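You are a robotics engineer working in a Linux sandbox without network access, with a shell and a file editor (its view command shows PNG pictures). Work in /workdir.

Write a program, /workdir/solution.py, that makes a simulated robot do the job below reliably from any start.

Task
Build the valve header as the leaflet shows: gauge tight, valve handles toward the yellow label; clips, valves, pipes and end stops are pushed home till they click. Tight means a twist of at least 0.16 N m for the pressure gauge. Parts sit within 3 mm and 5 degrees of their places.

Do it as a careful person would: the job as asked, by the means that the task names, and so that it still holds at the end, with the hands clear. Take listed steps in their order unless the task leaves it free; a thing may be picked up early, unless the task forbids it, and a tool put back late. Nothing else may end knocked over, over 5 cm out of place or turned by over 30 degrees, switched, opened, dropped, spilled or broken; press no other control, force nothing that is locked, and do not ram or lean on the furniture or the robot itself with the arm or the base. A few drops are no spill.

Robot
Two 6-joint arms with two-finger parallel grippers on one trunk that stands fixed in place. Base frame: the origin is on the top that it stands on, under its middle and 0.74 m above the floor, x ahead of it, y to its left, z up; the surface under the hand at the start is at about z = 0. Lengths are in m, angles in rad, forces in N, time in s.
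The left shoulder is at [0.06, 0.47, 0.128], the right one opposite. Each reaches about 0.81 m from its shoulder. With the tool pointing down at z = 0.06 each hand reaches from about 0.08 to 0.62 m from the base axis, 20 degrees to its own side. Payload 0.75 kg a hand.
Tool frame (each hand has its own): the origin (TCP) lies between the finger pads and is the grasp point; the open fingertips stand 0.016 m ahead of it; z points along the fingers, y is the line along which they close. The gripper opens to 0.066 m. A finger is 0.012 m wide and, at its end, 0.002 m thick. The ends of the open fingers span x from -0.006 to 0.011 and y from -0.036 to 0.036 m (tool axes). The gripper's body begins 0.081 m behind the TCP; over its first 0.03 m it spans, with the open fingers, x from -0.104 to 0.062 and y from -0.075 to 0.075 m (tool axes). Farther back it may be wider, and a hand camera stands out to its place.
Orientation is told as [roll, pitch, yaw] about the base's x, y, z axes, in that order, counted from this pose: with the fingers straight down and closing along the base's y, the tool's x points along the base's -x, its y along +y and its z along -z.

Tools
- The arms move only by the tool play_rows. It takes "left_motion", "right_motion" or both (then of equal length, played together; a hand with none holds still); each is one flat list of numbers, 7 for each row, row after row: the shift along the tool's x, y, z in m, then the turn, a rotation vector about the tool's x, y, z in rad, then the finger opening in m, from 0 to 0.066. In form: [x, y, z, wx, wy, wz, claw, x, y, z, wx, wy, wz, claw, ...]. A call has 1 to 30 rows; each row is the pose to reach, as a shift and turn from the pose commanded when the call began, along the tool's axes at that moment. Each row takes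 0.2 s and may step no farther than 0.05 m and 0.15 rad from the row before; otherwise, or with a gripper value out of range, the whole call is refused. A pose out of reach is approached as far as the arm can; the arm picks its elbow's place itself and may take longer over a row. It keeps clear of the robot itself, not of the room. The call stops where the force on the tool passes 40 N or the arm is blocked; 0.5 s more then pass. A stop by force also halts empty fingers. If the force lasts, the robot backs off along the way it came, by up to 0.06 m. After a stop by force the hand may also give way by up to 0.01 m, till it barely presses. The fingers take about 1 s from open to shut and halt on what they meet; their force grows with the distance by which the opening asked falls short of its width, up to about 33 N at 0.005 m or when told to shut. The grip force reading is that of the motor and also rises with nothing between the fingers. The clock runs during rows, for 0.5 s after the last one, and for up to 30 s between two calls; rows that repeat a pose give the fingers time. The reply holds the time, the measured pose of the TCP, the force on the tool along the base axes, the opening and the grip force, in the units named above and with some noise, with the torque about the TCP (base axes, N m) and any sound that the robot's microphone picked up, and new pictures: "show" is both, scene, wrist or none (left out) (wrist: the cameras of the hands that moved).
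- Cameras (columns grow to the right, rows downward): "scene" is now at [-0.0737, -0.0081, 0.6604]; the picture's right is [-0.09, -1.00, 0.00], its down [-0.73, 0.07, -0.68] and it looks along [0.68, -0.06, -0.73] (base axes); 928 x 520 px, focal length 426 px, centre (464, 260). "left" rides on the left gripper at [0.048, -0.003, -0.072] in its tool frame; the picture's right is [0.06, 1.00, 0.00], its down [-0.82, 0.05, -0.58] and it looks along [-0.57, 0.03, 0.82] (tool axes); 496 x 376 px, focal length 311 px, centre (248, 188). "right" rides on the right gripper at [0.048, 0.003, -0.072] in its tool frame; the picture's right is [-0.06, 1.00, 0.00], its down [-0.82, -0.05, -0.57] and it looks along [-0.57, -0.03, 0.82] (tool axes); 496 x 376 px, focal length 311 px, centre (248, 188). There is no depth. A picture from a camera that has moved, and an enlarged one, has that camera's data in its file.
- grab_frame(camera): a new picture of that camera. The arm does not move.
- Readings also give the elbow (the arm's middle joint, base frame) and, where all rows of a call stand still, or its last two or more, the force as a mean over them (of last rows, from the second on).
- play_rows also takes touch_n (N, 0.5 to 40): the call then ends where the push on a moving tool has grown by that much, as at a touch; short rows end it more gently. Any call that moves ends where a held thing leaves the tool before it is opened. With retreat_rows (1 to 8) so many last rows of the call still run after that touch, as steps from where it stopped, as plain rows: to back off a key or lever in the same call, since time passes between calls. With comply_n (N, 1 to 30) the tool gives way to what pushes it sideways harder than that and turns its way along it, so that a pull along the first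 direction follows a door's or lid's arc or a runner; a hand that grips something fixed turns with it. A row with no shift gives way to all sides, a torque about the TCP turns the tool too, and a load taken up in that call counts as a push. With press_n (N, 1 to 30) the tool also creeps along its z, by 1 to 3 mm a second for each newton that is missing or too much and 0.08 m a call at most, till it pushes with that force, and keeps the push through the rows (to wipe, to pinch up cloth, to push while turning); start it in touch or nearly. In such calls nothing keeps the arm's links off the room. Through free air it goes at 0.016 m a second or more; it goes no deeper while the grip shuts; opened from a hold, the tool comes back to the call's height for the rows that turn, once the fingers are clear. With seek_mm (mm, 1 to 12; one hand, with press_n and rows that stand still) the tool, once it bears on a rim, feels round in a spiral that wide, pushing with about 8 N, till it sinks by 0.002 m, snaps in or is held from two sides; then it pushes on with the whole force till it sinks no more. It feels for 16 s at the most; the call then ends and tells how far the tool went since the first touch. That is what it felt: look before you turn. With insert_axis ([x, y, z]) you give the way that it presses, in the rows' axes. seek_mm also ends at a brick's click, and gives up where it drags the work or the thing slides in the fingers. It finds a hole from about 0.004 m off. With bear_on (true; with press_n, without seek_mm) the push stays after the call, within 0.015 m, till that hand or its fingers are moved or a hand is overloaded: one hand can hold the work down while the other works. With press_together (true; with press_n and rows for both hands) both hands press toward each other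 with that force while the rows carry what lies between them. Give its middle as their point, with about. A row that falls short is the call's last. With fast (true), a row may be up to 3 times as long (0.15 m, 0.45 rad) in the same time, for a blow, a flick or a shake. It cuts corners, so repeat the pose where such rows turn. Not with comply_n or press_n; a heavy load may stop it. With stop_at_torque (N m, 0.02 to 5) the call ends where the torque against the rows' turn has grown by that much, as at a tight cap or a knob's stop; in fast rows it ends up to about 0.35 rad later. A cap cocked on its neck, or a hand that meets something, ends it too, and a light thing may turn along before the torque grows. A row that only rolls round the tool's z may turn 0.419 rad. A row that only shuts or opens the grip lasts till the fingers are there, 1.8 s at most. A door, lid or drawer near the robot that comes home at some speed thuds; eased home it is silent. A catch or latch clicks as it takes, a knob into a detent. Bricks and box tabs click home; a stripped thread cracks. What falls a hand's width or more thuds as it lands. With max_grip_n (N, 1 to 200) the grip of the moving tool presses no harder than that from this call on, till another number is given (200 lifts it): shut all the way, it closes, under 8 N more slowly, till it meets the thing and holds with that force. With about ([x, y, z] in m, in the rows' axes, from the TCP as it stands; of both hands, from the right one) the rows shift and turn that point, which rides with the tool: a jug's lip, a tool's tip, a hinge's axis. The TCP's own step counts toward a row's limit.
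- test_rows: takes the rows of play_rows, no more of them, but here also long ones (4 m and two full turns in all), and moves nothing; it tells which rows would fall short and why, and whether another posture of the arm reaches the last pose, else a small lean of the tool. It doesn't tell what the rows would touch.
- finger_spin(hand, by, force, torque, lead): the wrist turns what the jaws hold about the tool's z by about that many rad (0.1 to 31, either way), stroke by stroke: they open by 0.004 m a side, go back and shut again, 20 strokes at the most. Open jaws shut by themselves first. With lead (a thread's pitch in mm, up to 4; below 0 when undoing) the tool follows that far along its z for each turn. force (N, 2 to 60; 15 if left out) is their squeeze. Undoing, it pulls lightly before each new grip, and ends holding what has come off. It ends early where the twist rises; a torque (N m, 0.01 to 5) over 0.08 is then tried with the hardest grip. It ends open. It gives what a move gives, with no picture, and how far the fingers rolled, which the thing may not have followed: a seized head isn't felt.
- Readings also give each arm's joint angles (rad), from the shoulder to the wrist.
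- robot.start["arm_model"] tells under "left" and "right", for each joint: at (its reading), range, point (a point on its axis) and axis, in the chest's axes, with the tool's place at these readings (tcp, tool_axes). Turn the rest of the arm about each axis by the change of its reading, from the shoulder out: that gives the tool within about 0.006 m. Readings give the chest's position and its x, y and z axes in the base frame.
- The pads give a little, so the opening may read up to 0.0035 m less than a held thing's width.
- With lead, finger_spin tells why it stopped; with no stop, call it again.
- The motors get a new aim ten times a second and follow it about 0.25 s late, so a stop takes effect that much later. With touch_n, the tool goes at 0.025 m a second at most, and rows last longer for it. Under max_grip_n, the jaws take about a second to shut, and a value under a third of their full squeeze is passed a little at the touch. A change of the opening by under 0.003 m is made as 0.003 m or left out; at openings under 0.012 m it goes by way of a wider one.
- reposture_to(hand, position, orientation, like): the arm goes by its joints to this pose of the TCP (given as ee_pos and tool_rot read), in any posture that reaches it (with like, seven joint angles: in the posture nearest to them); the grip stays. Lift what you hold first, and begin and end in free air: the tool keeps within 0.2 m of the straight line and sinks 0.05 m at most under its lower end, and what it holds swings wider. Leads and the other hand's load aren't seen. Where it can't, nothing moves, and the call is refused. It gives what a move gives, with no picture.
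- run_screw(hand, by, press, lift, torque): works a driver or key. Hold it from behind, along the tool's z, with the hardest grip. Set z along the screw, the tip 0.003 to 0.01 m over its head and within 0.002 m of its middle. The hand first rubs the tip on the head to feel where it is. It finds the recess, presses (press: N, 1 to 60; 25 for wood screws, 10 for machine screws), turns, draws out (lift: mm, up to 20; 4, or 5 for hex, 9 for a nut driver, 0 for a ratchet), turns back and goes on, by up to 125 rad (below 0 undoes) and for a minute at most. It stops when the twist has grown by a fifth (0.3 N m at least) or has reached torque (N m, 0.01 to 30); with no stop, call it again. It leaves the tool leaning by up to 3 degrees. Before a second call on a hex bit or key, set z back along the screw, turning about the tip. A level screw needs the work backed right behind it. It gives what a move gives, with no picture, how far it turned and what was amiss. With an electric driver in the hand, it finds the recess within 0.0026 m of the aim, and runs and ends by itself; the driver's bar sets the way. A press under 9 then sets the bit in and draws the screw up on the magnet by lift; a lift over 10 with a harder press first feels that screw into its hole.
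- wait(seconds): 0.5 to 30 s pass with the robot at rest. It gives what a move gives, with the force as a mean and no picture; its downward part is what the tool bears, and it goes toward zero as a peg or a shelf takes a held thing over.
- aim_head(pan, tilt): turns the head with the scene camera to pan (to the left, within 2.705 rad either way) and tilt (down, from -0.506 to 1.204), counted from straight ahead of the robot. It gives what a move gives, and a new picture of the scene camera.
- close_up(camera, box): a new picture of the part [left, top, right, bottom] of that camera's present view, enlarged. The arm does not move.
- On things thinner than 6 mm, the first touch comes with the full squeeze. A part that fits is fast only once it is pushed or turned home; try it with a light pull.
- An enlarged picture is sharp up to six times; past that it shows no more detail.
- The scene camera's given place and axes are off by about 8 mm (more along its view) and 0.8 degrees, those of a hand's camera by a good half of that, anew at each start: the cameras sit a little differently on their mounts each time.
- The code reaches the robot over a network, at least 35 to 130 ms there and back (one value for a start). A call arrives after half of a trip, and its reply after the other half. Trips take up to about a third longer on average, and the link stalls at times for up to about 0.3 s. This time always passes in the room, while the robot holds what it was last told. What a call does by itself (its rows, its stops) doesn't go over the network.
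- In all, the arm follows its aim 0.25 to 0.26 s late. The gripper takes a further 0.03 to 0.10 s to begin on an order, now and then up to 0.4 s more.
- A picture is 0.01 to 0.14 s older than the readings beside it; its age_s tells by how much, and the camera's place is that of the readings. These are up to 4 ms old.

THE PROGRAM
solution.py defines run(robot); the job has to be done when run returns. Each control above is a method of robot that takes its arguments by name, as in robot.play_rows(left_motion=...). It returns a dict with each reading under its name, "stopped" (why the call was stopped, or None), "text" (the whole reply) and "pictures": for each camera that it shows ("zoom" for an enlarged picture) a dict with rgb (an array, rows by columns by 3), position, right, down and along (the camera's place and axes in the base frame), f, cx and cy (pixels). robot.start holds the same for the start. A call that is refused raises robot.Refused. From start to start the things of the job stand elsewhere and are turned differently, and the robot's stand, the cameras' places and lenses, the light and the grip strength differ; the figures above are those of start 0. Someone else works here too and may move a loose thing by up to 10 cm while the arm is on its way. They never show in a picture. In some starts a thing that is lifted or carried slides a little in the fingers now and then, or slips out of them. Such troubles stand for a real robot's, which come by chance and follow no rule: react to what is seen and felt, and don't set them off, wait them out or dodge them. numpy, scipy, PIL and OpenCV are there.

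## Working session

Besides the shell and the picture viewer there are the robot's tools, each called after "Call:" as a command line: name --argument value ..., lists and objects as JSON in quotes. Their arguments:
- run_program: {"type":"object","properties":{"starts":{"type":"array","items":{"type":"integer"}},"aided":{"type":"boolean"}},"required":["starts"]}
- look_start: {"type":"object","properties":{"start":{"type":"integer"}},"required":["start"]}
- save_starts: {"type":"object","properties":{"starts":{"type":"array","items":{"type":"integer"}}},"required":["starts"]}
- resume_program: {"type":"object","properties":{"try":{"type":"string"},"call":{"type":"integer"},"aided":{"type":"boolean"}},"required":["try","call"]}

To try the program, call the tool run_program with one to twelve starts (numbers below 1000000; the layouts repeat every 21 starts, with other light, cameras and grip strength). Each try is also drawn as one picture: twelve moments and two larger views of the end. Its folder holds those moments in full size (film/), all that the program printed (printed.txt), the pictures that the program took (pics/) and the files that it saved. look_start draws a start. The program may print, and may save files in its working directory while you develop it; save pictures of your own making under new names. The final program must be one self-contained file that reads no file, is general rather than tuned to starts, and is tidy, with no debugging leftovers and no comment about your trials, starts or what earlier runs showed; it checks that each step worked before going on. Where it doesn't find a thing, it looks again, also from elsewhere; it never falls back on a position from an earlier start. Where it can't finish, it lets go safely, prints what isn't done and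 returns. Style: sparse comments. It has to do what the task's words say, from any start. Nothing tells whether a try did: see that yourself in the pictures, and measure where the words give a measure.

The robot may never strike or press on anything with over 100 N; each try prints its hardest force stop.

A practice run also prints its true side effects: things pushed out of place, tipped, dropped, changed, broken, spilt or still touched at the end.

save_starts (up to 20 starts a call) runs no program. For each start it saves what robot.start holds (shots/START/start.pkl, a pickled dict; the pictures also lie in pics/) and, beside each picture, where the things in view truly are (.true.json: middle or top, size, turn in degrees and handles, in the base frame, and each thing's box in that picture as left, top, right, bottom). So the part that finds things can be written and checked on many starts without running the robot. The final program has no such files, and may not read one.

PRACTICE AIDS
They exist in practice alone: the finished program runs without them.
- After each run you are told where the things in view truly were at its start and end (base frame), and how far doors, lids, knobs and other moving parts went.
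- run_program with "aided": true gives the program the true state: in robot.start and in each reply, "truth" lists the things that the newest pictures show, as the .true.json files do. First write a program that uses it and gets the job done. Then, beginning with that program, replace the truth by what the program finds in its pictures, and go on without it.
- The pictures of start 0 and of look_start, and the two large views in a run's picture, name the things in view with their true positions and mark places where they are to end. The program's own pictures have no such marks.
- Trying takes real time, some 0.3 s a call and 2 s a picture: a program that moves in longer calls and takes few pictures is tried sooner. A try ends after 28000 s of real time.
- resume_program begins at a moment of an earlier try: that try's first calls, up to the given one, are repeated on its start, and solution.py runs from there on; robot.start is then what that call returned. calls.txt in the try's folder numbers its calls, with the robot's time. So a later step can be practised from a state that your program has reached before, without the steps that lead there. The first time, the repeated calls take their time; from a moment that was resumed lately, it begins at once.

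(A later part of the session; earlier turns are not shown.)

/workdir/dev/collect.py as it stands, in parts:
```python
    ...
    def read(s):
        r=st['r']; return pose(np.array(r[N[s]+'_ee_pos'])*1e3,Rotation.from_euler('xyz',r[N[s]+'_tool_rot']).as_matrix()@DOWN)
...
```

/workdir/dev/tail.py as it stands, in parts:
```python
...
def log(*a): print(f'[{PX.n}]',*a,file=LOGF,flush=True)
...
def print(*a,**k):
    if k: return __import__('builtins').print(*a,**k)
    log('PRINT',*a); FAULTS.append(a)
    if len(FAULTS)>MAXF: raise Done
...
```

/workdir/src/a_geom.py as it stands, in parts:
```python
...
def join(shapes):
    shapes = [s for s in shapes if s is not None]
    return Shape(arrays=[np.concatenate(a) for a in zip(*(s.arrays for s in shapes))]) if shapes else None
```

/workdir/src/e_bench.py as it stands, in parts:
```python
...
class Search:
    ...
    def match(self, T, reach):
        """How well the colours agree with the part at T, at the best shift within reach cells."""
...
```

```bash
cd /workdir; ls runs | tail -30; for r in runs/037* runs/039*; do echo "== $r"; grep -E 'seek|PRINT|SAVED' $r/log.txt | cut -c1-60 | awk '{printf "%s %s %s %s; ", $1,$2,$3,$4} END {print ""}' | cut -c1-900; done
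```

```text
034_start0
035_start0
035_start1
035_start18
035_start19
036_start0
037_start44
037_start45
037_start46
037_start47
037_start49
037_start51
037_start52
037_start60
038_start44
038_start45
038_start46
038_start47
038_start48
038_start50
038_start51
038_start52
039_start44
039_start45
039_start46
039_start47
039_start48
039_start50
039_start51
039_start52
== runs/037_start44
[37] SAVED prep 37; [46] PRINT header: out; [48] PRINT header: stopped; [85] seek 1.3 [-0.7; [94] SAVED header 94; [94] PRINT first clip:; [97] PRINT first clip:; [100] PRINT first clip:; [103] PRINT first clip:; [106] PRINT first clip:; [109] PRINT first clip:; [112] PRINT first clip:; 
== runs/037_start45

== runs/037_start46
[37] SAVED prep 37; [52] PRINT header: out; [54] PRINT header: stopped; [66] PRINT header: the; [72] PRINT header: the; [78] PRINT header: the; [84] PRINT header: the; [90] PRINT header: the; [96] PRINT header: the; [102] PRINT header: the; 
== runs/037_start47
[35] SAVED prep 35; [47] PRINT header: the; [49] PRINT header: stopped; [64] PRINT header: the; [77] PRINT header: the; [78] PRINT header: out; [79] PRINT header: out; [80] PRINT header: out; [81] PRINT header: out; [82] PRINT header: out; 
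== runs/037_start49
[35] SAVED prep 35; [70] SAVED header 70; [73] PRINT first clip:; [105] seek 1.3 [-0.3; [106] seek 2.4 [-0.9; [116] SAVED first clip; [136] seek 1.3 [-0.; [137] seek 2.4 [-0.4; [138] seek 3.5 [-0.6; [152] seek 1.3 [-1.; [153] seek 2.4 [-1.1; [154] seek 3.5 [-1.4; [168] seek 1.3 [-0.4; [169] seek 2.4 [-0.6; [170] seek 3.5 [-0.4; [180] SAVED second clip; [295] SAVED gauge 295; [338] seek 1.3 [-0.3; [350] SAVED blue valve; [405] SAVED white valve; [468] seek 1.3 [-1.3; [478] SAVED red valve; [506] SAVED red pipe; [532] seek 1.3 [-0.4; [543] SAVED white pipe; [565] seek 1.3 [-0.2; [575] SAVED blue pipe; [603] SAVED red stop; [638] SAVED white stop; [672] SAVED blue stop; 
== runs/037_start51
[34] SAVED prep 34; [68] SAVED header 68; [87] seek 1.3 [-0.3; [88] seek 2.4 [-0.1; [89] seek 3.5 [-0.9; [99] SAVED first clip; [105] PRINT second clip:; [147] SAVED second clip; [150] PRINT gauge: the; [151] PRINT gauge: out; [152] PRINT gauge: out; [153] PRINT gauge: out; [154] PRINT gauge: out; [155] PRINT gauge: out; [156] PRINT gauge: out; [157] PRINT gauge: out; 
== runs/037_start52
[32] SAVED prep 32; [79] SAVED header 79; [82] PRINT first clip:; [83] PRINT first clip:; [84] PRINT first clip:; [85] PRINT first clip:; [86] PRINT first clip:; [87] PRINT first clip:; [88] PRINT first clip:; [89] PRINT first clip:; [90] PRINT first clip:; 
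== runs/037_start60
[34] SAVED prep 34; [63] SAVED header 63; [83] seek 1.3 [; [93] SAVED first clip; [112] seek 1.3 [0.3; [122] SAVED second clip; [150] seek 1.3 [-0.8; [244] SAVED gauge 244; [291] seek 1.3 [; [301] SAVED blue valve; [354] SAVED white valve; [402] SAVED red valve; [436] SAVED red pipe; [470] SAVED white pipe; [495] seek 1.3 [-0.1; [506] SAVED blue pipe; [537] SAVED red stop; [568] SAVED white stop; [587] seek 1.3 [-0.3; [597] SAVED blue stop; 
== runs/039_start44
[30] SAVED prep 30; [56] seek 1.3 [-0.7; [57] seek 2.4 [-0.7; [64] SAVED header 64; [102] seek 1.3 [0.5; [103] seek 2.4 [0.5; [104] seek 3.5 [0.5; [128] SAVED first clip; [160] SAVED second clip; [163] PRINT gauge: the; [170] PRINT gauge: the; [201] PRINT gauge: no; [205] PRINT gauge: no; [207] PRINT gauge: no; [209] PRINT gauge: no; [236] PRINT gauge: no; [240] PRINT gauge: no; [242] PRINT gauge: no; 
== runs/039_start45
[30] SAVED prep 30; [82] SAVED header 82; [104] seek 1.3 [; [105] seek 2.4 [; [106] seek 3.5 [; [120] seek 1.3 [; [121] seek 2.4 [-0.1; [122] seek 3.5 [-0.1; [130] seek 1.3 [; [131] seek 2.4 [-0.3; [132] seek 3.5 [-0.2; [134] PRINT first clip:; [168] seek 1.3 [; [169] seek 2.4 [-0.2; [170] seek 3.5 [-0.4; [181] seek 1.3 [; [182] seek 2.4 [; [183] seek 3.5 [-0.5; [197] seek 1.3 [-0.; [198] seek 2.4 [-0.1; [199] seek 3.5 [-0.4; [201] PRINT first clip:; [229] seek 1.3 [-0.; [230] seek 2.4 [-0.4; [231] seek 3.5 [-0.4; [239] seek 1.3 [; [240] seek 2.4 [; [241] seek 3.5 [-0.3; [252] seek 1.3 [; [253] seek 2.4 [-0.1; [254] seek 3.5 [-0.4; [256] PRINT first clip:; [290] seek 1.3 [; [291] seek 2.4 [; [292] seek 3.5 [-0.; [306] seek 1.3 [0.6; [307] seek 2.4 [-0.1; [308] seek 3.5 [-0.1; [318] SAVED first clip; [340] seek 1.3 [-0.7; [341] seek 2.4 [-0.6; [342] seek 3.5 [-0.6; [353] seek 1.3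 [-0.5; [
== runs/039_start46
[31] SAVED prep 31; [77] SAVED header 77; [140] seek 1.3 [-0.7; [141] seek 2.4 [-0.9; [142] seek 3.5 [-0.9; [156] seek 1.3 [-0.7; [166] SAVED first clip; [185] seek 1.3 [-0.2; [186] seek 2.4 [-0.1; [187] seek 3.5 [-0.7; [198] seek 1.3 [-0.; [199] seek 2.4 [-0.; [200] seek 3.5 [-0.4; [211] seek 1.3 [-0.2; [212] seek 2.4 [-0.2; [213] seek 3.5 [-0.6; [215] PRINT second clip:; [249] seek 1.3 [; [250] seek 2.4 [-0.1; [251] seek 3.5 [-0.8; [265] seek 1.3 [-0.7; [266] seek 2.4 [-0.4; [267] seek 3.5 [-0.6; [275] seek 1.3 [; [276] seek 2.4 [; [277] seek 3.5 [-0.3; [279] PRINT second clip:; [313] seek 1.3 [; [314] seek 2.4 [-0.3; [315] seek 3.5 [-0.3; [329] seek 1.3 [; [330] seek 2.4 [; [331] seek 3.5 [; [342] seek 1.3 [-0.4; [343] seek 2.4 [-0.3; [344] seek 3.5 [-0.4; [346] PRINT second clip:; [374] seek 1.3 [; [375] seek 2.4 [; [376] seek 3.5 [; [390] seek 1.3 [-0.3; [391] seek 2.4 [-0.1; [392] 
== runs/039_start47
[31] SAVED prep 31; [54] seek 1.3 [-0.6; [61] SAVED header 61; [81] seek 1.3 [-0.3; [82] seek 2.4 [-0.8; [83] seek 3.5 [-0.7; [97] seek 1.3 [-0.5; [98] seek 2.4 [-1.; [99] seek 3.5 [-1.1; [113] seek 1.3 [-0.3; [114] seek 2.4 [-0.9; [115] seek 3.5 [-0.9; [117] PRINT first clip:; [148] seek 1.3 [-0.6; [149] seek 2.4 [-0.7; [150] seek 3.5 [-1.3; [158] seek 1.3 [0.1; [182] PRINT first clip:; [203] PRINT first clip:; [244] seek 1.3 [-0.4; [245] seek 2.4 [-0.6; [246] seek 3.5 [-0.6; [265] SAVED first clip; [268] PRINT second clip:; [283] PRINT second clip:; [286] PRINT second clip:; [288] PRINT second clip:; [290] PRINT second clip:; [292] PRINT second clip:; 
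== runs/039_start48
[30] SAVED prep 30; [80] SAVED header 80; [105] seek 1.3 [; [106] seek 2.4 [; [107] seek 3.5 [0.2; [118] seek 1.3 [; [119] seek 2.4 [; [120] seek 3.5 [; [143] SAVED first clip; [146] PRINT second clip:; [188] SAVED second clip; [211] seek 1.3 [2.5; [212] seek 2.4 [-1.4; [307] SAVED gauge 307; [356] SAVED blue valve; [407] SAVED white valve; [444] SAVED red valve; [468] seek 1.3 [; [479] SAVED red pipe; [504] seek 1.3 [1.; [505] seek 2.4 [0.9; [506] seek 3.5 [1.3; [517] seek 1.3 [0.5; [518] seek 2.4 [0.2; [519] seek 3.5 [-0.2; [533] seek 1.3 [; [543] SAVED white pipe; [568] seek 1.3 [; [579] SAVED blue pipe; [605] seek 1.3 [; [606] seek 2.4 [-0.1; [607] seek 3.5 [-2.; [618] SAVED red stop; [638] seek 1.3 [-0.; [647] SAVED white stop; [650] PRINT blue stop:; [680] seek 1.3 [-0.4; [691] SAVED blue stop; 
== runs/039_start50
[32] SAVED prep 32; [59] seek 1.3 [-0.4; [67] SAVED header 67; [110] seek 1.3 [-0.2; [111] seek 2.4 [-0.9; [121] SAVED first clip; [142] seek 1.3 [-0.3; [143] seek 2.4 [-0.5; [144] seek 3.5 [-0.1; [158] seek 1.3 [-0.7; [159] seek 2.4 [-0.4; [160] seek 3.5 [-0.9; [180] SAVED second clip; [194] PRINT gauge: it; [332] SAVED gauge 332; [384] SAVED blue valve; [461] SAVED white valve; [509] SAVED red valve; [544] SAVED red pipe; [575] SAVED white pipe; [608] SAVED blue pipe; [636] SAVED red stop; [660] seek 1.3 [0.6; [661] seek 2.4 [0.7; [662] seek 3.5 [0.; [670] seek 1.3 [; [671] seek 2.4 [-0.1; [672] seek 3.5 [0.4; [686] seek 1.3 [; [687] seek 2.4 [; [688] seek 3.5 [; [690] PRINT white stop:; [703] PRINT white stop:; [725] seek 1.3 [-1.4; [735] SAVED white stop; [738] PRINT blue stop:; [757] PRINT blue stop:; [795] PRINT blue stop:; 
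== runs/039_start51
[30] SAVED prep 30; [39] PRINT header: the; [83] SAVED header 83; [105] PRINT first clip:; [111] PRINT first clip:; [116] PRINT first clip:; [121] PRINT first clip:; [126] PRINT first clip:; [131] PRINT first clip:; [136] PRINT first clip:; [141] PRINT first clip:; 
== runs/039_start52
[32] SAVED prep 32; [63] PRINT header: stopped; [64] PRINT header: stopped; [65] PRINT header: stopped; [67] PRINT header: stopped; [80] PRINT header: the; [141] SAVED header 141; [193] PRINT first clip:; [204] PRINT first clip:; [225] PRINT first clip:; [240] PRINT first clip:; 
```

```bash
cd /workdir; sed -n '/^\[9[0-9]\]/,/^\[135\]/p' runs/039_start45/log.txt | grep -v "fits\|locate" | cut -c1-190 | head -60; echo; sed -n '/^\[49[0-9]\]/,/^\[543\]/p' runs/039_start48/log.txt | grep -v "fits\|locate" | cut -c1-190 | head -60
```

```text
[90]     jaws 0 -> 44.8 32.8
[91]     slide [ 1.1 -0.8 -2.6][-0.1  0.   0.1] F [ 2.4 -0.6 -0.9] load 0.1
[92]   grip 0.28 w44.8 [ 1.1  0.2 -2. ][-0.1  3.4  0.2] true[552. 253.  44.] 165.0 0
[92]  put True [430.6  77.3  58.5] z [ -0.   -0.6 -10. ] 0s
[94]   grip 0.36 w44.8 [-0.4 -0.1  0.3][ 0.2 -0.9  0.1] true[426.  74.  90.] 90.0 5
[96]     slide [0.3 1.9 0.7][-0.   0.1  0.2] F [-8.1  8.  -2.6] load 0.1
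[98]   held 0.40 off [ 0.2  2.3 -0.5] tilt [0.1 1.4] yaw -0.3 dgrip [-0.1  0.  -0.2][ 0.1 -1.4  0.1] true[425.  76.  81.] 90.0 4
[99]     slide [ 0.2  0.3 -1.1][ 0.1  0.  -0.1] F [-6.6  8.1 -3.1] load 0.1
[101]   held 0.38 off [ 0.1 -0.7 -2. ] tilt [-0.1  0.1] yaw -0.5 dgrip [-0.1  0.   0. ][-0.1 -0.3  0.1] true[425.  73.  80.] 90.0 3
[102]     slide [0.5 0.1 0.6][-0.2 -0.2  0.4] F [ 2.7 -2.7  2.4] load 0.1
[103]     slide [ 0.4 -0.3 12.3][-0.6 -0.5 -0.2] F [-3.2  3.2 10.2] load 0.1
[104]     seek 1.3 [ 0.4 -1.5  8.1][-0.6 -0.8  0.1] F [-8.   8.2 -0.1]
[105]     seek 2.4 [ 0.4 -1.5  8.1][-0.8 -0.5  0.2] F [ 2.2 -1.5  6.5]
[106]     seek 3.5 [ 0.3 -1.3  8.2][-0.6 -1.   0. ] F [-1.   2.2  3.6]
[107]     slide [ 1.1 -1.2  0.4][-0.1 -0.2 -0. ] F [ 4.1 -3.6 -1.5] load 0.1
[108]   grip 0.38 w44.8 [ 0.4 -0.1 -0.2][ 0.1  2.3 -0.3] true[426.  70.  86.] 90.0 2
[109]     slide [-0.6 -0.9 -1. ][-0.2 -0.2 -0.1] F [ 4.7 -5.1  0.1] load 0.1
[111]   held 0.38 off [-1.3 -0.5 -2.2] tilt [-0.1  1.6] yaw -0.8 dgrip [-0.2 -0.  -0.1][ 0.2 -1.4  0.2] true[425.  73.  80.] 89.0 4
[112]     slide [-1.1 -0.8  0.8][-0.1 -0.2 -0.2] F [ 0.3 -0.3 -0.5] load 0.1
[114]   held 0.40 off [-1.1 -1.9  0.2] tilt [-0.3 -0.3] yaw -0.5 dgrip [ 0.  -0.   0.1][-0.1  0.5 -0.1] true[425.  72.  82.] 89.0 3
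[115]     slide [-0.1  0.1  1.1][ 0.2 -0.  -0.2] F [-1.3  1.6 -1. ] load 0.1
[117]   held 0.40 off [ 0.  -1.   0.1] tilt [-0.   0.1] yaw -0.7 dgrip [-0.1 -0.   0.1][ 0.  -0.2  0.1] true[426.  73.  82.] 89.0 3
[118]     slide [0.7 0.4 2.3][-0.2  0.   0.2] F [-4.2  3.7 -1.1] load 0.1
[119]     slide [ 0.7 -0.8 12.3][-0.8 -0.4  0.2] F [-5.1  4.7  7.8] load 0.1
[120]     seek 1.3 [ 0.5 -1.1  8.1][-0.5 -0.7  0.1] F [-0.2 -0.1  4.6]
[121]     seek 2.4 [-0.1 -1.   7.9][-0.6 -0.6  0.3] F [-1.   2.3  3.4]
[122]     seek 3.5 [-0.1 -1.   8. ][-0.7 -0.7  0.2] F [0.4 0.5 5.7]
[123]     slide [-0.3  0.2 -1.6][0.2 0.2 0.2] F [ 0.5 -1.3 -1.5] load 0.1
[124]   grip 0.38 w44.8 [ 0.7  0.  -0.9][0.8 1.6 0.3] true[426.  72.  84.] 90.0 1
[125]     slide [ 0.3 -0.6 -0.9][ 0.  -0.1 -0.1] F [ 2.  -1.8 -0.4] load 0.1
[127]   held 0.35 off [-0.5  0.3 -2.4] tilt [-0.1  0.2] yaw -0.3 dgrip [-0.  -0.   0.1][ 0.  -0.2 -0. ] true[426.  74.  79.] 90.0 2
[128]     slide [0.5 0.4 0.6][ 0.  0. -0.] F [ 1.  -1.4  1.5] load 0.1
[129]     slide [ 0.5  0.1 12.2][-0.6 -0.5 -0. ] F [ 3.1 -2.1 11.5] load 0.1
[130]     seek 1.3 [ 0.2 -0.6  8.2][-0.5 -0.4  0.1] F [ 1.5 -1.1  3.8]
[131]     seek 2.4 [-0.3 -0.6  7.9][-0.8 -0.5  0.2] F [ 0.8 -0.2  4.8]
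[132]     seek 3.5 [-0.2  0.4  8.2][-0.5 -0.7  0.1] F [ 1.4 -0.5  5.4]
[133]     slide [ 0.7 -0.7 -0.5][-0.2 -0.1  0.4] F [ 6.8 -7.4  1.6] load 0.1
[134]   grip 0.36 w44.8 [ 0.7  0.  -0.5][ 0.2  3.7 -0.2] true[427.  72.  85.] 90.0 1
[134] PRINT first clip: it does not go in
[135]  put False [480. 240.  14.] z [ 0.2 -1.3 -9.9] 2s

[491]   grip 0.39 w14.6 [-1.9 -0.7 -2.8][ 0.3 -2.2  0.4] true[423. -75. 199.] 135.0 1
[493]     slide [ 1.1  0.7 -0.2][ 0.  -0.3  0.2] F [ 4.8 -3.4  0.9] load 0.1
[495]   held 0.31 off [ 0.9  1.2 -1.3] tilt [-0.3 -0.6] yaw 0.7 dgrip [-0.8 -0.3 -0.7][ 0.1 -0.6  0.2] true[425. -76. 185.] 135.0 2
[496]     slide [ 0.   0.5 -0.4][0.  0.1 0.2] F [ 2.2 -2.7 -0.5] load 0.1
[498]   held 0.35 off [-1.   1.3 -2.1] tilt [ 0.2 -0.9] yaw 0.8 dgrip [-1.2 -0.3 -1. ][ 0.1 -1.1  0.2] true[424. -77. 185.] 135.0 3
[499]     slide [-1.1 -0.9  1.2][-0.2 -0.1 -0.2] F [ 1.2 -1.2 -1.1] load 0.1
[501]   held 0.26 off [-1.9  0.7 -0. ] tilt [-0.1 -1. ] yaw 0.3 dgrip [-1.5 -0.5 -1.5][ 0.1 -1.6  0.4] true[423. -78. 187.] 135.0 4
[502]     slide [-1.7 -0.4 -0.7][ 0.1  0.1 -0.2] F [ 0.6 -1.7 -0.7] load 0.1
[503]     slide [ 1.8 -0.4  6.7][-0.7 -0.2  0.1] F [ 3.2 -3.1  1.6] load 0.1
[504]     seek 1.3 [1.  0.3 5.6][-0.7 -0.3  0.5] F [ 1.  -0.4  1.3]
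[505]     seek 2.4 [0.9 2.5 5.6][-0.3 -0.3  0.4] F [-6.7  8.3 -1.1]
[506]     seek 3.5 [1.3 2.8 5.5][-0.4 -0.1  0.7] F [ 0.8 -0.3  1.1]
[507]     slide [ 0.3 -1.   1. ][-0.2 -0.  -0.1] F [ 4.6 -6.3  1.8] load 0.1
[508]   grip 0.34 w14.6 [-0.5 -0.  -2.3][-0.  -1.9 -0. ] true[426. -77. 191.] 136.0 6
[509]     slide [1.4 0.1 1.4][ 0.  -0.3  0.2] F [ 6.2 -7.1  1.8] load 0.1
[511]   held 0.23 off [1.1 0.9 0.5] tilt [-0.3  0.1] yaw 0.3 dgrip [-0.9 -0.3 -0.7][-0.1 -0.3  0.2] true[426. -79. 187.] 135.0 7
[512]     slide [ 1.   1.4 -0.1][0.2 0.  0.1] F [ 0.6  1.3 -1.6] load 0.1
[514]   held 0.31 off [ 0.1  1.3 -1.3] tilt [ 0.1 -0.3] yaw 0.3 dgrip [-0.4 -0.1 -0.6][-0.  -0.4  0.1] true[425. -80. 186.] 136.0 7
[515]     slide [-1.   0.7 -1.9][ 0.2  0.2 -0.2] F [ 0.5 -0.9 -1.3] load 0.1
[516]     slide [ 1.4 -0.2  7.4][-1.  -0.2  0.3] F [ 5.6 -4.1  3. ] load 0.1
[517]     seek 1.3 [0.5 0.2 6.3][-0.6 -0.2  0.5] F [ 2.4 -1.6  2.2]
[518]     seek 2.4 [0.2 0.5 6.2][-0.8 -0.2  0.5] F [2.2 1.3 1.6]
[519]     seek 3.5 [-0.2 -0.1  6.3][-0.7 -0.3  0.4] F [ 1.4 -2.5  1.4]
[520]     slide [0.1 0.5 0.4][0.1 0.2 0.2] F [-4.9  6.6 -2.5] load 0.1
[521]   grip 0.31 w14.6 [-0.5 -0.7 -3.6][ 0.  -2.5  0.5] true[424. -81. 191.] 136.0 8
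[522]     slide [ 0.7 -0.1  0.6][-0.2  0.1  0.2] F [ 5.9 -7.2  1.5] load 0.1
[524]   held 0.24 off [-0.1  1.6 -0.2] tilt [ 0.2 -1.2] yaw 0.5 dgrip [-0.8 -0.4 -1.7][ 0.2 -1.8  0.4] true[425. -82. 186.] 136.0 10
[525]     slide [-0.6 -0.   0.3][ 0.2 -0.2 -0.2] F [ 2.5 -3.1 -0.4] load 0.1
[527]   held 0.28 off [  0.2 -17.    1.8] tilt [-1.2 11.4] yaw 8.1 dgrip [10.2  3.6 11.9][ 0.8  9.1 -2.9] true[424. -84. 186.] 136.0 12
[528]     slide [-2.2  0.2  0.6][ 0.1  0.1 -0.1] F [-0.6  1.1  0.3] load 0.1
[530]   held 0.30 off [-3.8 -1.3  0.4] tilt [0.4 0.8] yaw 2.8 dgrip [-1.1  0.3  1.6][-0.4  3.  -0.8] true[422. -76. 185.] 135.0 1
[531]     slide [ 0.4 -1.  -0.7][-0.1  0.1  0.1] F [-3.   3.  -1.6] load 0.1
[532]     slide [ 1.5 -1.3  9. ][-1.  -0.5  0.2] F [ 4.8 -5.7  3.7] load 0.1
[533]     seek 1.3 [ 0.8  0.5 -2.2][-0.2  0.   0.1] F [ 6.6 -8.7  1.7]
[534]     slide [-0.3  0.1  4. ][-0.3 -0.1 -0.2] F [-4.5  2.5 -0.8] load 0.1
[535]     bear 7.0 [-0.1  0.2 -0.3][-0.1 -0.1 -0.1] F [ 0.8 -0.2  9.6] 
[536]    ! play_rows  ['heard: snap']
[536]     bear 16.241379310344826 [-0.5  0.3 -1.1][ 0.2  0.1 -0.3] F [ 4.1 -4.7 23.3] snap
[537]     bear 0 [-0.5  0.6  0.2][ 0.5  0.1 -0.2] F [-6.3  7.8 -5.7] snap
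[538]     jaws 28.1 -> 28.4 0.1
[539]     slide [-0.6 -0.9 -0.5][-0.1 -0.2 -0.3] F [ 0.2 -1.5 -1.5] load 0.0
[543] NOTE seated white pipe 0.42 0.47 [0.1 0.2 0.4][-0.3 -0.1 -0. ] true[424. -74. 160.] 135.0 0
```

```bash
cd /workdir; grep -n "depth" /tmp/src_039/i_job.py | head -20; cat > dev/land.py <<'E'
import re,sys,glob
for d in sorted(sum((glob.glob(f'runs/{r}*') for r in sys.argv[2:]),[])):
    L=open(d+'/log.txt').read().splitlines(); part=None; out=[]; inent=False
    for i,l in enumerate(L):
        m=re.match(r'\[\d+\] plan (.*?) (left|right)',l)
        if m: part=m.group(1)
        if part and sys.argv[1] in part and '   held' in l and i+3<len(L):
            nx=[x for x in L[i+1:i+12] if 'fits' not in x and '  !' not in x]
            if 'slide' in nx[0] and 'slide' in nx[1]:
                z=lambda s:re.findall(r'-?\d+\.\d*',s.split(']',1)[1].split('[')[1])
                s=l.split(']')[0][1:]+' '+re.sub(r'\s+',' ',l[l.index('off'):l.index('tilt')]+l[l.index('true'):] if 'true' in l else '')+' => '+' '.join(z(nx[1]))
                for x in nx[2:]:
                    if 'seek' in x: s+=' | '+' '.join(z(x))
                    else: s+=' ## '+x.split()[1]+' '+' '.join(z(x) if '[' in x.split(']',1)[1] else ''); break
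                out.append(s)
    print(d); print('\n'.join(out))
E
python3 dev/land.py clip 037 039 | cut -c1-200
```

```text
198:        depth = DEPTH[hand.held.kind]
199:        self.bring_over(hand, shifted(goal, (depth + HOVER + 10) * Z))
201:            tool = self.align(hand, goal, depth + HOVER)
203:            hand.slide(shifted(tool, (depth + 3) * Z), 1.5)
204:            hand.slide(shifted(tool, (depth - 9) * Z), 1.5, learn=False)
206:                if height() > depth - 2.7:
207:                    hand.stir(shifted(tool, (depth - 8) * Z), radius)
208:            if height() < depth - 2.7:
212:            hand.slide(shifted(hand.pose(), (depth + HOVER + 4 - height()) * Z), 4)
runs/037_start44

runs/037_start45

runs/037_start46

runs/037_start47

runs/037_start49
102 off [ 1.3 -0.8 0.9] true[427. 174. 83.] -90.0 3 => -0.3 -0.3 8.4 | -0.3 -0.5 7.6 | -0.9 -0.9 2. ## slide 0.5 -0. 2.3
133 off [ 0.6 0.8 -0.9] true[424. -81. 83.] -94.0 1 => 0.9 0.2 9.2 | -0. 0.7 7. | -0.4 3. 5.7 | -0.6 0.8 5.6 ## slide 1.9 0.6 2.1
149 off [0.8 1.1 0.5] true[426. -72. 85.] -98.0 9 => -0.9 1.5 9.2 | -1. 3.7 8. | -1.1 3.1 7.7 | -1.4 3. 6.9 ## slide 0. -0.3 -0.7
165 off [-2.1 0.6 -1.9] true[421. -75. 81.] -88.0 2 => -0.6 1.1 6.7 | -0.4 1.2 5.5 | -0.6 1. 5.5 | -0.4 -1.2 0.5 ## slide -0.3 0. 0.
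runs/037_start51
84 off [-0.3 0.7 -1.4] true[425. 176. 81.] -90.0 3 => -0.2 0.2 9. | -0.3 -0.4 8.3 | -0.1 -0.5 7.2 | -0.9 -0.6 2.2 ## slide 0.5 -0.3 2.3
135 off [0.6 0.3 0.1] true[427. -75. 82.] 91.0 5 => -0.5 -0.2 2.2 ## slide 0.1 0.1 1.7
runs/037_start52

runs/037_start60
80 off [-0.1 -1.1 0.2] true[425. 124. 82.] 90.0 3 => 0.4 -0.3 9.2 | 0.1 -1.6 2.4 ## slide 0.3 -0. 2.6
109 off [ 0.2 0.1 -1.7] true[ 425. -125. 80.] 90.0 3 => 0.8 -0.2 9. | 0.3 0.7 2. ## slide 0.5 0.3 2.4
runs/039_start44
99 off [-0.1 0.5 -1.1] true[425. 175. 81.] -90.0 4 => 0.6 -0. 6.9 | 0.5 0.3 6. | 0.5 1.2 5.6 | 0.5 1.9 4.1 ## slide 0.1 0. 4.4
148 off [ 0.4 -0.1 1. ] true[426. -76. 83.] 90.0 0 => -0.2 0.6 2.5 ## slide -0.3 0.2 2.5
runs/039_start45
101 off [ 0.1 -0.7 -2. ] true[425. 73. 80.] 90.0 3 => 0.4 -0.3 12.3 | 0.4 -1.5 8.1 | 0.4 -1.5 8.1 | 0.3 -1.3 8.2 ## slide 1.1 -1.2 0.4
117 off [ 0. -1. 0.1] true[426. 73. 82.] 89.0 3 => 0.7 -0.8 12.3 | 0.5 -1.1 8.1 | -0.1 -1. 7.9 | -0.1 -1. 8. ## slide -0.3 0.2 -1.6
127 off [-0.5 0.3 -2.4] true[426. 74. 79.] 90.0 2 => 0.5 0.1 12.2 | 0.2 -0.6 8.2 | -0.3 -0.6 7.9 | -0.2 0.4 8.2 ## slide 0.7 -0.7 -0.5
165 off [-0.1 2.7 -3.7] true[426. 76. 78.] 90.0 3 => 0.2 -0.5 9.9 | 0. -1.2 8.6 | -0.2 -1.5 8.7 | -0.4 0.1 8.3 ## slide 1.7 -1.6 0.
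178 off [-1. -0.2 -2.3] true[426. 74. 80.] 89.0 3 => 0.3 -1. 9. | 0.2 -0.9 8.1 | 0.1 -0.8 8.2 | -0.5 -0.6 7.9 ## slide 1.5 0.1 0.8
194 off [-1.2 -1.2 -2.1] true[426. 73. 80.] 88.0 4 => -0. -1.1 8.9 | -0. -1.3 8.1 | -0.1 -0.5 7.8 | -0.4 -0.5 7.8 ## slide 1.2 -0.5 0.2
226 off [-0.6 -0.3 -2.8] true[426. 73. 79.] 89.0 3 => 0.6 -0.5 12.6 | -0. -1.5 8.4 | -0.4 -2.4 8. | -0.4 -0.9 8.1 ## slide 0.1 0.5 -0.2
236 off [-1.1 -0. 0.4] true[426. 74. 82.] 89.0 3 => 0.4 1.1 9.6 | 0.3 -0.5 8.4 | 0.1 -1.5 8. | -0.3 0.2 7.9 ## slide 0.3 0.3 -0.6
249 off [-0.1 -0.9 -1. ] true[427. 73. 81.] 88.0 3 => 0.1 -0.4 9.4 | 0.1 -0.8 8.3 | -0.1 -1.5 8.5 | -0.4 -1.3 8.2 ## slide 0.5 -0.6 -0.1
287 off [-0.4 -1. -0.3] true[427. 72. 81.] 90.0 3 => 0.1 -0.1 9.4 | 0.2 -0.2 8.6 | 0.3 -0.5 8.6 | -0. -1.4 8.5 ## slide 0.4 0.1 -0.7
303 off [ 0.4 -2.4 0.5] true[427. 72. 83.] 88.0 3 => 0.5 -0.3 8.7 | 0.6 0. 7.7 | -0.1 0.2 7.7 | -0.1 1.1 2.2 ## slide -0.2 0.2 4.
337 off [ 0.5 -0.7 -1.4] true[ 426. -176. 80.] -90.0 2 => -0.5 0.9 9.7 | -0.7 1. 9. | -0.6 1. 8.9 | -0.6 1.1 9. ## slide -0.5 -0.7 -0.8
350 off [-0.4 -0.6 -0.1] true[ 426. -176. 81.] -90.0 2 => -0.5 -0.1 12. | -0.5 1.5 8.7 | -0.5 4.1 8.8 | -1.4 3.3 8.6 ## slide 0.8 0.7 0.6
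363 off [ 0.9 0.9 -0.5] true[ 427. -175. 81.] -89.0 1 => 0.4 -0.4 11.5 | 0.2 -0.4 10.5 | -0.1 4. 8.4 | -0.6 4.2 8.2 ## slide 0.3 0.1 -1.1
398 off [1.1 0.5 0.9] true[ 428. -174. 82.] -90.0 3 => -0.5 0.4 9.5 | -0.6 1.7 8.3 | -1.1 2.9 8.4 | -1.1 3.9 8.6 ## slide 0.1 -0.7 -0.1
408 off [ 0.1 0.3 -1.5] true[ 427. -175. 80.] -90.0 2 => -0.3 0.2 8.3 | -0.2 0.1 7.2 | -0.8 -0.4 6.8 | -0.6 0.1 1.8 ## slide 0.5 0.3 2.
runs/039_start46
137 off [ 1.1 0.5 -0.1] true[427. -74. 82.] -92.0 3 => -0.5 1.5 7.9 | -0.7 1.8 6.5 | -0.9 1.7 6.5 | -0.9 1.9 6.5 ## slide 1. 0.1 -1.2
153 off [ 0.4 -0.9 -0.4] true[426. -76. 81.] -90.0 2 => -0.5 0.9 9.1 | -0.7 1.5 1.8 ## slide -0. -0. 2.3
182 off [ 1.3 -0.2 0.1] true[427. 175. 83.] 90.0 3 => -0.1 0.3 8.2 | -0.2 0.2 7.3 | -0.1 -0. 7.3 | -0.7 0.4 7. ## slide -0.3 0.9 -0.4
195 off [ 1. -0.1 0.8] true[427. 175. 83.] 90.0 3 => 0.6 -0.5 11.9 | -0. -0.7 8.1 | -0. -1. 8. | -0.4 -0.6 8.1 ## slide 0.1 -0. -1.2
208 off [-0.6 -1. -2.2] true[425. 174. 81.] 90.0 3 => -0.8 0.1 8. | -0.2 -0.3 7.2 | -0.2 -0.3 7.1 | -0.6 0.2 6.9 ## slide 0.7 -0. 2.4
246 off [ 1. -2.5 -0.6] true[427. 173. 81.] 90.0 3 => 0.5 0. 11.6 | 0. -1.2 7.8 | -0.1 -1.9 7.8 | -0.8 -1.1 8.1 ## slide 1.2 -0.4 0.2
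262 off [ 1.8 -3.5 -2.6] true[428. 171. 80.] 90.0 3 => -0.8 -0. 8.5 | -0.7 -0. 7.7 | -0.4 -0.1 7.7 | -0.6 -0.1 7.8 ## slide -1.1 1.1 0.2
272 off [ 0.1 -0.5 -0.8] true[427. 174. 81.] 90.0 4 => 0. 0.3 9.1 | 0. -0. 8.3 | 0. -0. 8.2 | -0.3 -0.6 8.6 ## slide 0.7 -0.2 0.4
310 off [-1.7 0.9 -2.1] true[425. 174. 80.] 90.0 2 => 1. -0.9 12.3 | 1. -1. 11.5 | -0.3 -2.2 8.1 | -0.3 -2.6 8. ## slide 0.1 0. -0.8
326 off [-0.2 -1. -0.7] true[427. 173. 81.] 90.0 3 => 1.2 -1.9 13. | 2.3 -2.4 11.7 | 2.4 -2. 11.9 | 1.8 -1. 12. ## slide 0.6 -0.8 -0.2
339 off [ 0.2 -0.6 -1. ] true[427. 173. 81.] 90.0 2 => 0.1 -1.2 11.7 | -0.4 -0.2 8. | -0.3 -0.4 8. | -0.4 -0.4 8.1 ## slide -0.4 -0.2 -0.7
371 off [ 0.3 0.8 -1.4] true[428. 174. 80.] 90.0 3 => 2.6 -1. 13.1 | 3.2 -1.4 12.1 | 3.8 -1.9 12.1 | 1.9 -1.3 11.9 ## slide 0.4 -0.4 -0.7
387 off [ 0.7 -2.3 -1.7] true[428. 171. 81.] 89.0 3 => -0.2 -0.7 8.5 | -0.3 -0.9 7.7 | -0.1 -1.9 7.7 | -0.8 -1.6 7.6 ## slide 0.3 0.3 0.3
403 off [-0.2 -0.3 -0.9] true[427. 172. 82.] 89.0 3 => 0.6 -0.8 11.1 | -0. -1.1 7.6 | -0.2 -2.2 7.7 | -0.8 -2.2 7.5 ## slide 1. 0. 0.3
435 off [ 0.2 -0.6 -0.6] true[428. 173. 81.] 90.0 3 => 1.9 -0.7 13. | 2.6 -1.1 11.8 | 2.6 -1. 12. | 1.6 -0.8 11.8 ## slide 0.9 -0.1 -1.2
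448 off [ 1.1 -0.6 0.9] true[428. 173. 83.] 90.0 2 => -0.3 0.2 8.9 | 0. 0. 8. | -0.1 0.3 8. | -0.1 -0.2 8.2 ## slide 0.5 -0.5 -0.5
461 off [ 0.1 -0. -1.5] true[427. 173. 81.] 90.0 3 => 1.1 -1. 12. | 0.2 -0.8 10.1 | 0.1 -1.5 7.2 | -0.7 -1.8 7.6 ## slide 0.7 -0.2 -1.2
493 off [-0.2 -0.6 -1.3] true[427. 172. 81.] 90.0 3 => 0.8 0.1 12.3 | 0.6 -0. 11.2 | 0.1 -0.4 8.5 | -0.6 -1.4 8.3 ## slide 0.4 -0.2 -0.5
506 off [-0.4 0.5 0. ] true[428. 173. 82.] 89.0 3 => 0.2 -0. 11.1 | 0.2 -0. 10.5 | 0.3 -0.1 10.3 | -0.2 0.1 8.3 ## slide 1.4 -1.4 -0.5
516 off [-0.4 -1. -0.6] true[427. 172. 81.] 90.0 3 => -0. 0.3 9.2 | -0.1 0.4 8.3 | -0.2 0.4 8.4 | -0.2 0.4 8.4 ## slide -0.8 1. -2.
548 off [ 1.1 -0.6 -0.6] true[429. 173. 82.] 89.0 3 => 0.4 0.9 11.6 | 0.2 0.8 10.6 | -0.3 -1.4 7.7 | -0.6 -1.3 7.7 ## slide 0.9 -1. -0.5
564 off [-1. 0. 0.3] true[427. 172. 82.] 89.0 3 => -0.2 0.3 9.1 | -0.4 -0.4 8.2 | -0.3 -0.4 8. | -0.5 -0.9 8. ## slide 0.7 0.1 2.
580 off [ 0.7 -2.3 -0.1] true[429. 172. 82.] 89.0 3 => 0.1 0.1 8.8 | -0.1 -1. 7.6 | -0.2 -1.6 7.9 | -0.5 -1.3 7.8 ## slide 0.7 -0.7 -1.6
612 off [ 0.6 0.6 -2.3] true[429. 172. 80.] 90.0 3 => 0.6 -0.2 12. | 0.6 -0.2 11.1 | -0.3 -1.8 7.8 | -0.7 -1.3 8. ## slide -0.1 -0.1 -1.3
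622 off [-0.8 -0.7 -1.6] true[427. 172. 81.] 90.0 3 => 0.3 -0.4 9.2 | 0.2 -0.6 8.4 | 0.3 -0.6 8.2 | 0.2 -0.6 8.4 ## slide 0.8 -1. -1.2
632 off [-0.6 -0.3 -1.8] true[428. 172. 80.] 90.0 3 => -0.3 -0.5 9.3 | -0.4 -0.5 8.5 | -0.4 -0.5 8.4 | -0.4 -0.7 8.5 ## slide 0.3 -0.4 -0.6
670 off [ 1.1 -2.5 0.5] true[430. 170. 83.] 89.0 3 => -0.2 -0.3 8.8 | -0.2 -0.3 7.9 | -0.2 -0.2 7.9 | -0.5 -0.6 8. ## slide 0.1 -0.1 -1.
680 off [-0.6 -1. 0.1] true[429. 172. 82.] 89.0 3 => -0.2 0.6 11.7 | -0.2 0.5 10.9 | -0.3 -0.4 8.3 | -0.5 -1.7 8.2 ## slide 0. 0.3 -2.1
690 off [-0.9 -0.1 -1.1] true[428. 172. 81.] 89.0 3 => -0.3 -1.2 9.2 | -0.6 -2.2 8.1 | -0.3 -3.1 7.9 | -1.3 -2.5 8. ## slide 0.8 0.3 0.4
runs/039_start47
78 off [-0.1 0.8 -0.9] true[427. -74. 81.] -90.0 1 => 0.1 0.7 8.3 | -0.3 1.6 7.5 | -0.8 1.7 7.8 | -0.7 0.7 7.5 ## slide 0.6 0.3 3.1
94 off [0.2 1.3 0.2] true[427. -73. 82.] -89.0 1 => -0.2 0.5 9. | -0.5 1.8 7.7 | -1. 1.3 7.8 | -1.1 0.9 7.8 ## slide 1. 0. -1.3
110 off [-1.5 0.1 -1.6] true[425. -74. 81.] -89.0 1 => 0. 0.1 8.1 | -0.3 1.2 7.3 | -0.9 0.8 7.3 | -0.9 0.3 7.3 ## slide 0.2 0.1 -0.1
145 off [-0.2 -0.1 0.4] true[427. -74. 84.] 91.0 9 => -0.2 -0.3 6.4 | -0.6 0.4 5.8 | -0.7 0.5 5.7 | -1.3 0.6 5.8 ## slide 0.7 1.1 0.9
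155 off [-0.4 -0.7 -1.6] true[427. -74. 83.] 90.0 10 => -0.1 0.5 11.1 | 0.1 0.1 4.7 ## slide 0. 0.1 5.2
241 off [1.7 0.7 0.2] true[427. 177. 82.] 89.0 3 => -0.4 -1.4 9.5 | -0.4 -1.7 8.5 | -0.6 -1.5 8.4 | -0.6 -1.1 2.4 ## slide 0.2 -0. 2.7
runs/039_start48
102 off [-0. -1.8 -1.3] true[425. 72. 80.] -90.0 1 => 0.6 -0.5 9.5 | 0.5 -0.4 8.4 | 0.1 -0.8 8.6 | 0.2 0.3 8.5 ## slide -0.4 0.9 -0.2
115 off [-0.9 -0.1 -1. ] true[424. 74. 80.] -90.0 2 => 1.2 -1.3 9.2 | 0.9 -2.2 8.1 | 0.8 -2. 8.2 | 0.3 -0.8 8.3 ## slide 1.8 -1. -0.5
131 off [ 0.7 -0.9 0.4] true[426. 73. 82.] -90.0 2 => 0.5 1.2 2.7 ## slide -0.1 0.1 2.5
176 off [-0.4 0.6 0.3] true[ 425. -175. 82.] -91.0 1 => -0.3 0.4 2.8 ## slide 0.2 0.1 2.2
runs/039_start50
107 off [ 0.3 -1.1 2. ] true[426. 174. 84.] -90.0 2 => -0.3 -0.8 8.8 | -0.2 -1. 7.8 | -0.9 -0.9 2.1 ## slide 0.3 -0.2 2.5
139 off [-0. 0.1 1.9] true[426. -74. 84.] -90.0 10 => -0.3 -0.5 7.6 | -0.3 -0.1 7. | -0.5 -2.1 6.5 | -0.1 -1.8 6.3 ## slide 0.4 0.6 0.4
155 off [ 1.9 -0.1 1.2] true[428. -75. 80.] -90.0 3 => 0.2 1.1 12.2 | -0.7 2.4 11.3 | -0.4 3.1 11.1 | -0.9 3.8 11.2 ## slide 0.7 0.7 -2.4
168 off [-1. 0.6 2.1] true[425. -74. 82.] -90.0 2 => 0.3 0.4 4.9 ## slide -0.1 -0. 4.4
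runs/039_start51

runs/039_start52
178 off [ 0.1 1.1 -0.9] true[425. 178. 83.] 90.0 0 => -0.1 0.5 -0.9 ## slide 1.8 -0.9 1.7
```

```bash
cd /workdir; grep -v "fits" runs/039_start52/log.txt | sed -n '/SAVED prep/,/SAVED header/p' | cut -c1-170 | grep -v "locate" | head -90
```

```text
[32] SAVED prep 32 t=58 real=103 robot=50
[32] plan header left w 15.8 firm True cost 26.8 z [ 7.5 -3.4 -5.7] at [630.4 -19.7  30.3] 3s
[35]   spot header 0.58 [-0.3 -0.1 -0.2][-0.1  0.   1.2]
[36]     slide [1.3 1.8 1.5][ 0.  -0.   0.3] F [-2.7  2.1 -1.2] load 0.0
[38]   spot header 0.67 [ 0.8 -0.3 -0.4][-0.   0.8 -0.9]
[39]     slide [-0.2 -0.8  0.8][ 0.1 -0.   0.1] F [ 1.2 -2.1 -0.1] load 0.0
[40]     jaws 0 -> 15.1 33.9
[41]     slide [ 7.1  8.1 -1. ][ 0.4 -0.3  0.4] F [ 5.8 -6.3 -0.1] load 0.0
[42]     slide [-1.3  0.5 -2.5][ 0.4  0.  -0.3] F [ 3.4 -3.3 -6.9] load 5.3
[43]   grip 0.35 w15.3 [-3.8  0.4  1.4][ 1.4 -7.1  2.2] true[519.  15.  73.] -101.0 3
[43]  put False [429.4  50.3  57.5] z [ 7.4 -1.8 -6.5] 1s
[45]   grip 0.33 w15.3 [-0.   0.1  0.2][-0.2  1.3 -0.5] true[423.  61. 101.] -90.0 3
[47]     slide [-0.5 -0.8  0.1][-0.1  0.3 -0.1] F [-2.5  1.7 -5.6] load 5.3
[48]     slide [-0.6 -0.9  2.6][-0.  -0.3 -0.1] F [-0.7  2.7 -5.9] load 5.3
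[49]     bear 0 [-0.2 -0.3  0.1][-0.1  0.  -0.1] F [-0.4 -1.1 -8.1] 
[50]     jaws 28.6 -> 28.2 0.1
[51]     slide [-1.9 -1.5 -0.6][-0.1  0.  -0. ] F [ 0.1  0.7 -0.1] load 0.0
[51] plan header right w 25.4 firm True cost 18.8 z [ 0.1  5.5 -8.3] at [428.7  52.1  57.3] 1s
[55]   spot header 0.45 [ 0.1  0.8 -0.1][-0.1  0.1  0.3]
[56]     slide [-1.7 -0.4  1.9][-0.   0.1 -0. ] F [ -8.3 -10.8  -1.7] load 0.0
[58]   spot header 0.44 [ 0.1  0.3 -0.1][ 0.1 -0.  -0. ]
[59]     slide [-0.1 -0.3 -1.3][-0.3  0.2 -0.3] F [-7.6 -9.3 -2.3] load 0.0
[60]     jaws 0 -> 25.7 33.0
[61]     slide [17.9 -4.1  1.1][ 0.9 -1.7 -1.4] F [19.3 19.9  0.2] load 0.0
[62]     slide [  0.5   0.1 -18.4][-1.1  0.7  0.2] F [ 20.9  23.5 -11.9] load 5.3
[63]    ! play_rows stopped in row 3 (right hand): the force on the tool passed its limit at 40 N (the readings are from after the []
[63] PRINT header: stopped in row 3 (right hand): the force on the tool passed its limit at 40 N (the readings are from after the stop); the commanded pose is now the mea
[64]    ! play_rows stopped in row 8 (right hand): the force on the tool passed its limit at 40 N (the readings are from after the []
[64] PRINT header: stopped in row 8 (right hand): the force on the tool passed its limit at 40 N (the readings are from after the stop); the commanded pose is now the mea
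[65]    ! play_rows stopped in row 8 (right hand): the force on the tool passed its limit at 40 N (the readings are from after the []
[65] PRINT header: stopped in row 8 (right hand): the force on the tool passed its limit at 40 N (the readings are from after the stop); the commanded pose is now the mea
[66]  put False [ 377.9 -377.9   16. ] z [ 3.9 -3.9 -8.3] 1s
[67]    ! play_rows stopped in row 30 (right hand): the force on the tool passed its limit at 40 N (the readings are from after th []
[67] PRINT header: stopped in row 30 (right hand): the force on the tool passed its limit at 40 N (the readings are from after the stop); the commanded pose is now the me
[68]  put False [ 377.9 -377.9   16. ] z [ 3.9 -3.9 -8.3] 0s
[70]   grip 0.27 w25.8 [-4.7 -0.9  8.6][-1.9  8.9 -0.1] true[ 407. -415.   43.] 136.0 8
[72]     slide [ 2.2 -1.7  8.7][-0.8 -0.6 -0.1] F [-4.7 -1.7 10.7] load 5.3
[73]     slide [ 3.6 -1.9 12.4][-1.1 -1.7 -0.1] F [-6.8  0.1 21.9] load 5.3
[74]     bear 0 [0.1 0.  0.1][ 0.1 -0.  -0. ] F [-0.1  1.7  2.2] 
[75]     jaws 39.2 -> 38.8 0.0
[76]     slide [-1.8  0.1 -5.2][ 0.2  1.2 -0.1] F [ 1.9  1.7 -0.5] load 0.0
[77] plan header right w 15.8 firm True cost 4.5 z [ 2.1  6.7 -7.1] at [ 384.  -382.1   25.8] 3s
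[80]   spot header 0.08 [-1.6 -2.6 -0. ][ 0.  -0.5 -2.6]
[80] PRINT header: the header is not to be seen
[85]   inspect header 2 None (array([ 405.9, -404.7,   26.5]), array([ 0.4, -0.6, 10. ]))
[86]   inspect blue pipe 2 None (array([354.7, 253.7,  56.5]), array([-1.4, -0.9,  9.9]))
[90]   inspect white pipe 4 None (array([424.8, 251.9,  56.5]), array([-0.1, -0.1, 10. ]))
[91]   inspect red pipe 3 None (array([499.8, 253.2,  56.4]), array([-0.1, -0.1, 10. ]))
[92]   ends blue valve 0.50 0.39 lead 0.11 [ 9.5 -2.9  0.8]
[92]   inspect blue valve 2 None (array([ 314.2, -162.5,   25.4]), array([ 9.5, -2.9,  0.8]))
[94]   ends white valve 0.37 0.29 lead 0.08 [3.9 9.2 0.2]
[94]   inspect white valve 2 None (array([ 529.8, -266.7,   26.1]), array([3.9, 9.2, 0.2]))
[96]   ends red valve 0.45 0.40 lead 0.05 [-8.7 -4.9 -0. ]
[96]   inspect red valve 2 None (array([ 273.4, -310.8,   12.8]), array([-8.7, -4.9, -0. ]))
[97]   inspect gauge 3 None (array([562.2, 161.3,  26.3]), array([-8.9,  4.5,  0. ]))
[100]   inspect first clip 4 None (array([579.2, 216. ,  26.1]), array([-0.1, -0. , 10. ]))
[104]   inspect second clip 4 None (array([ 447.3, -355.4,   12.5]), array([ 0.1, -0.4, 10. ]))
[106]   inspect white stop 4 None (array([510.2, 347.8,  24.5]), array([-0., -0., 10.]))
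[108]   inspect red stop 2 None (array([ 444.2, -345.5,   10.5]), array([-0., -0., 10.]))
[108] plan header right w 15.8 firm True cost 5.1 z [-3.7  6.6 -6.5] at [ 405.9 -404.7   26.5] 0s
[111]   spot header 0.56 [-2.5 -5.5 -0. ][-0.1  0.8 -0.2]
[112]     slide [ 0.2  1.  -0.8][0.2 0.2 0. ] F [ 2.1 -0.6 -1.2] load 0.0
[114]   spot header 0.53 [ 0.3  0.5 -0. ][0.5 0.8 0.1]
[115]     slide [0.2 0.8 0.2][ 0.1 -0.   0.1] F [-0.1 -0.4 -0.5] load 0.0
[116]     jaws 0 -> 15.1 33.1
[117]     slide [-0.  -0.1 -0. ][-0. -0.  0.] F [ 4.3 -0.3  0.4] load 0.0
[118]     slide [ 0.5 -0.5 -1.1][-0.3 -0.1  0.1] F [ 9.  -2.  -6.5] load 5.3
[119]   grip 0.41 w15.1 [-1.8 -0.2 -0.2][ 0.1 -1.9 -0.2] true[ 409. -413.   70.] 134.0 3
[119]  put True [429.4  50.3  57.5] z [ 1.9  7.  -6.8] 0s
[122]   grip 0.46 w15.1 [-7.3 -0.  -0.3][ -0.  -10.3   0.2] true[425.  37. 105.] 90.0 11
[124]     slide [-0.6 -1.4 -2.8][-0.4  0.1 -0.1] F [-2.2 -2.8 -9.5] load 5.3
[126]   held 0.45 off [-0.8 -0.7 -3.5] tilt [0.1 0.4] yaw -0.4 dgrip [-0.1 -0.   0.1][-0.  -0.1  0.1] true[426.  39.  95.] 90.0 1
[127]     slide [ 1.9 -0.6  1.4][ 0.3 -0.2 -0.4] F [-0.7  0.6 -8.6] load 5.3
[129]   held 0.45 off [1.7 0.2 0.8] tilt [-0.2 -0.3] yaw -0.5 dgrip [ 0. -0.  0.][0. 0. 0.] true[429.  41.  99.] 90.0 1
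[130]     slide [0.7 0.2 1.4][ 0.2 -0.1 -0.4] F [ 1.1  1.  -6. ] load 5.3
[132]   held 0.45 off [0.8 1.2 1.3] tilt [-0.1 -0.4] yaw -0.6 dgrip [-0. -0.  0.][ 0. -0.  0.] true[428.  42. 100.] 89.0 0
[133]     slide [-1.   0.4 -0.8][ 0.  -0.1  0.4] F [ 0.1  0.1 -7.8] load 5.3
[134]     slide [-0.7  0.3  1. ][0.1 0.1 0.2] F [ 0.4  0.4 -5.3] load 5.3
[135]     slide [ 0.1 -0.2  0.4][-0.   0.1 -0.3] F [ 1.5  3.2 -7.3] load 5.3
[136]     jaws 28.6 -> 28.2 0.0
[137]     slide [-1.1  0.1 -0.7][-0.1  0.2  0.3] F [-3.1 -2.2 -1.7] load 0.0
[141] NOTE seated header 0.22 0.02 [0.  0.  0.1][-0. -0.  0.] true[426.  40.  43.] 89.0 2
[141] SAVED header 141 t=228 real=402 robot=305
```

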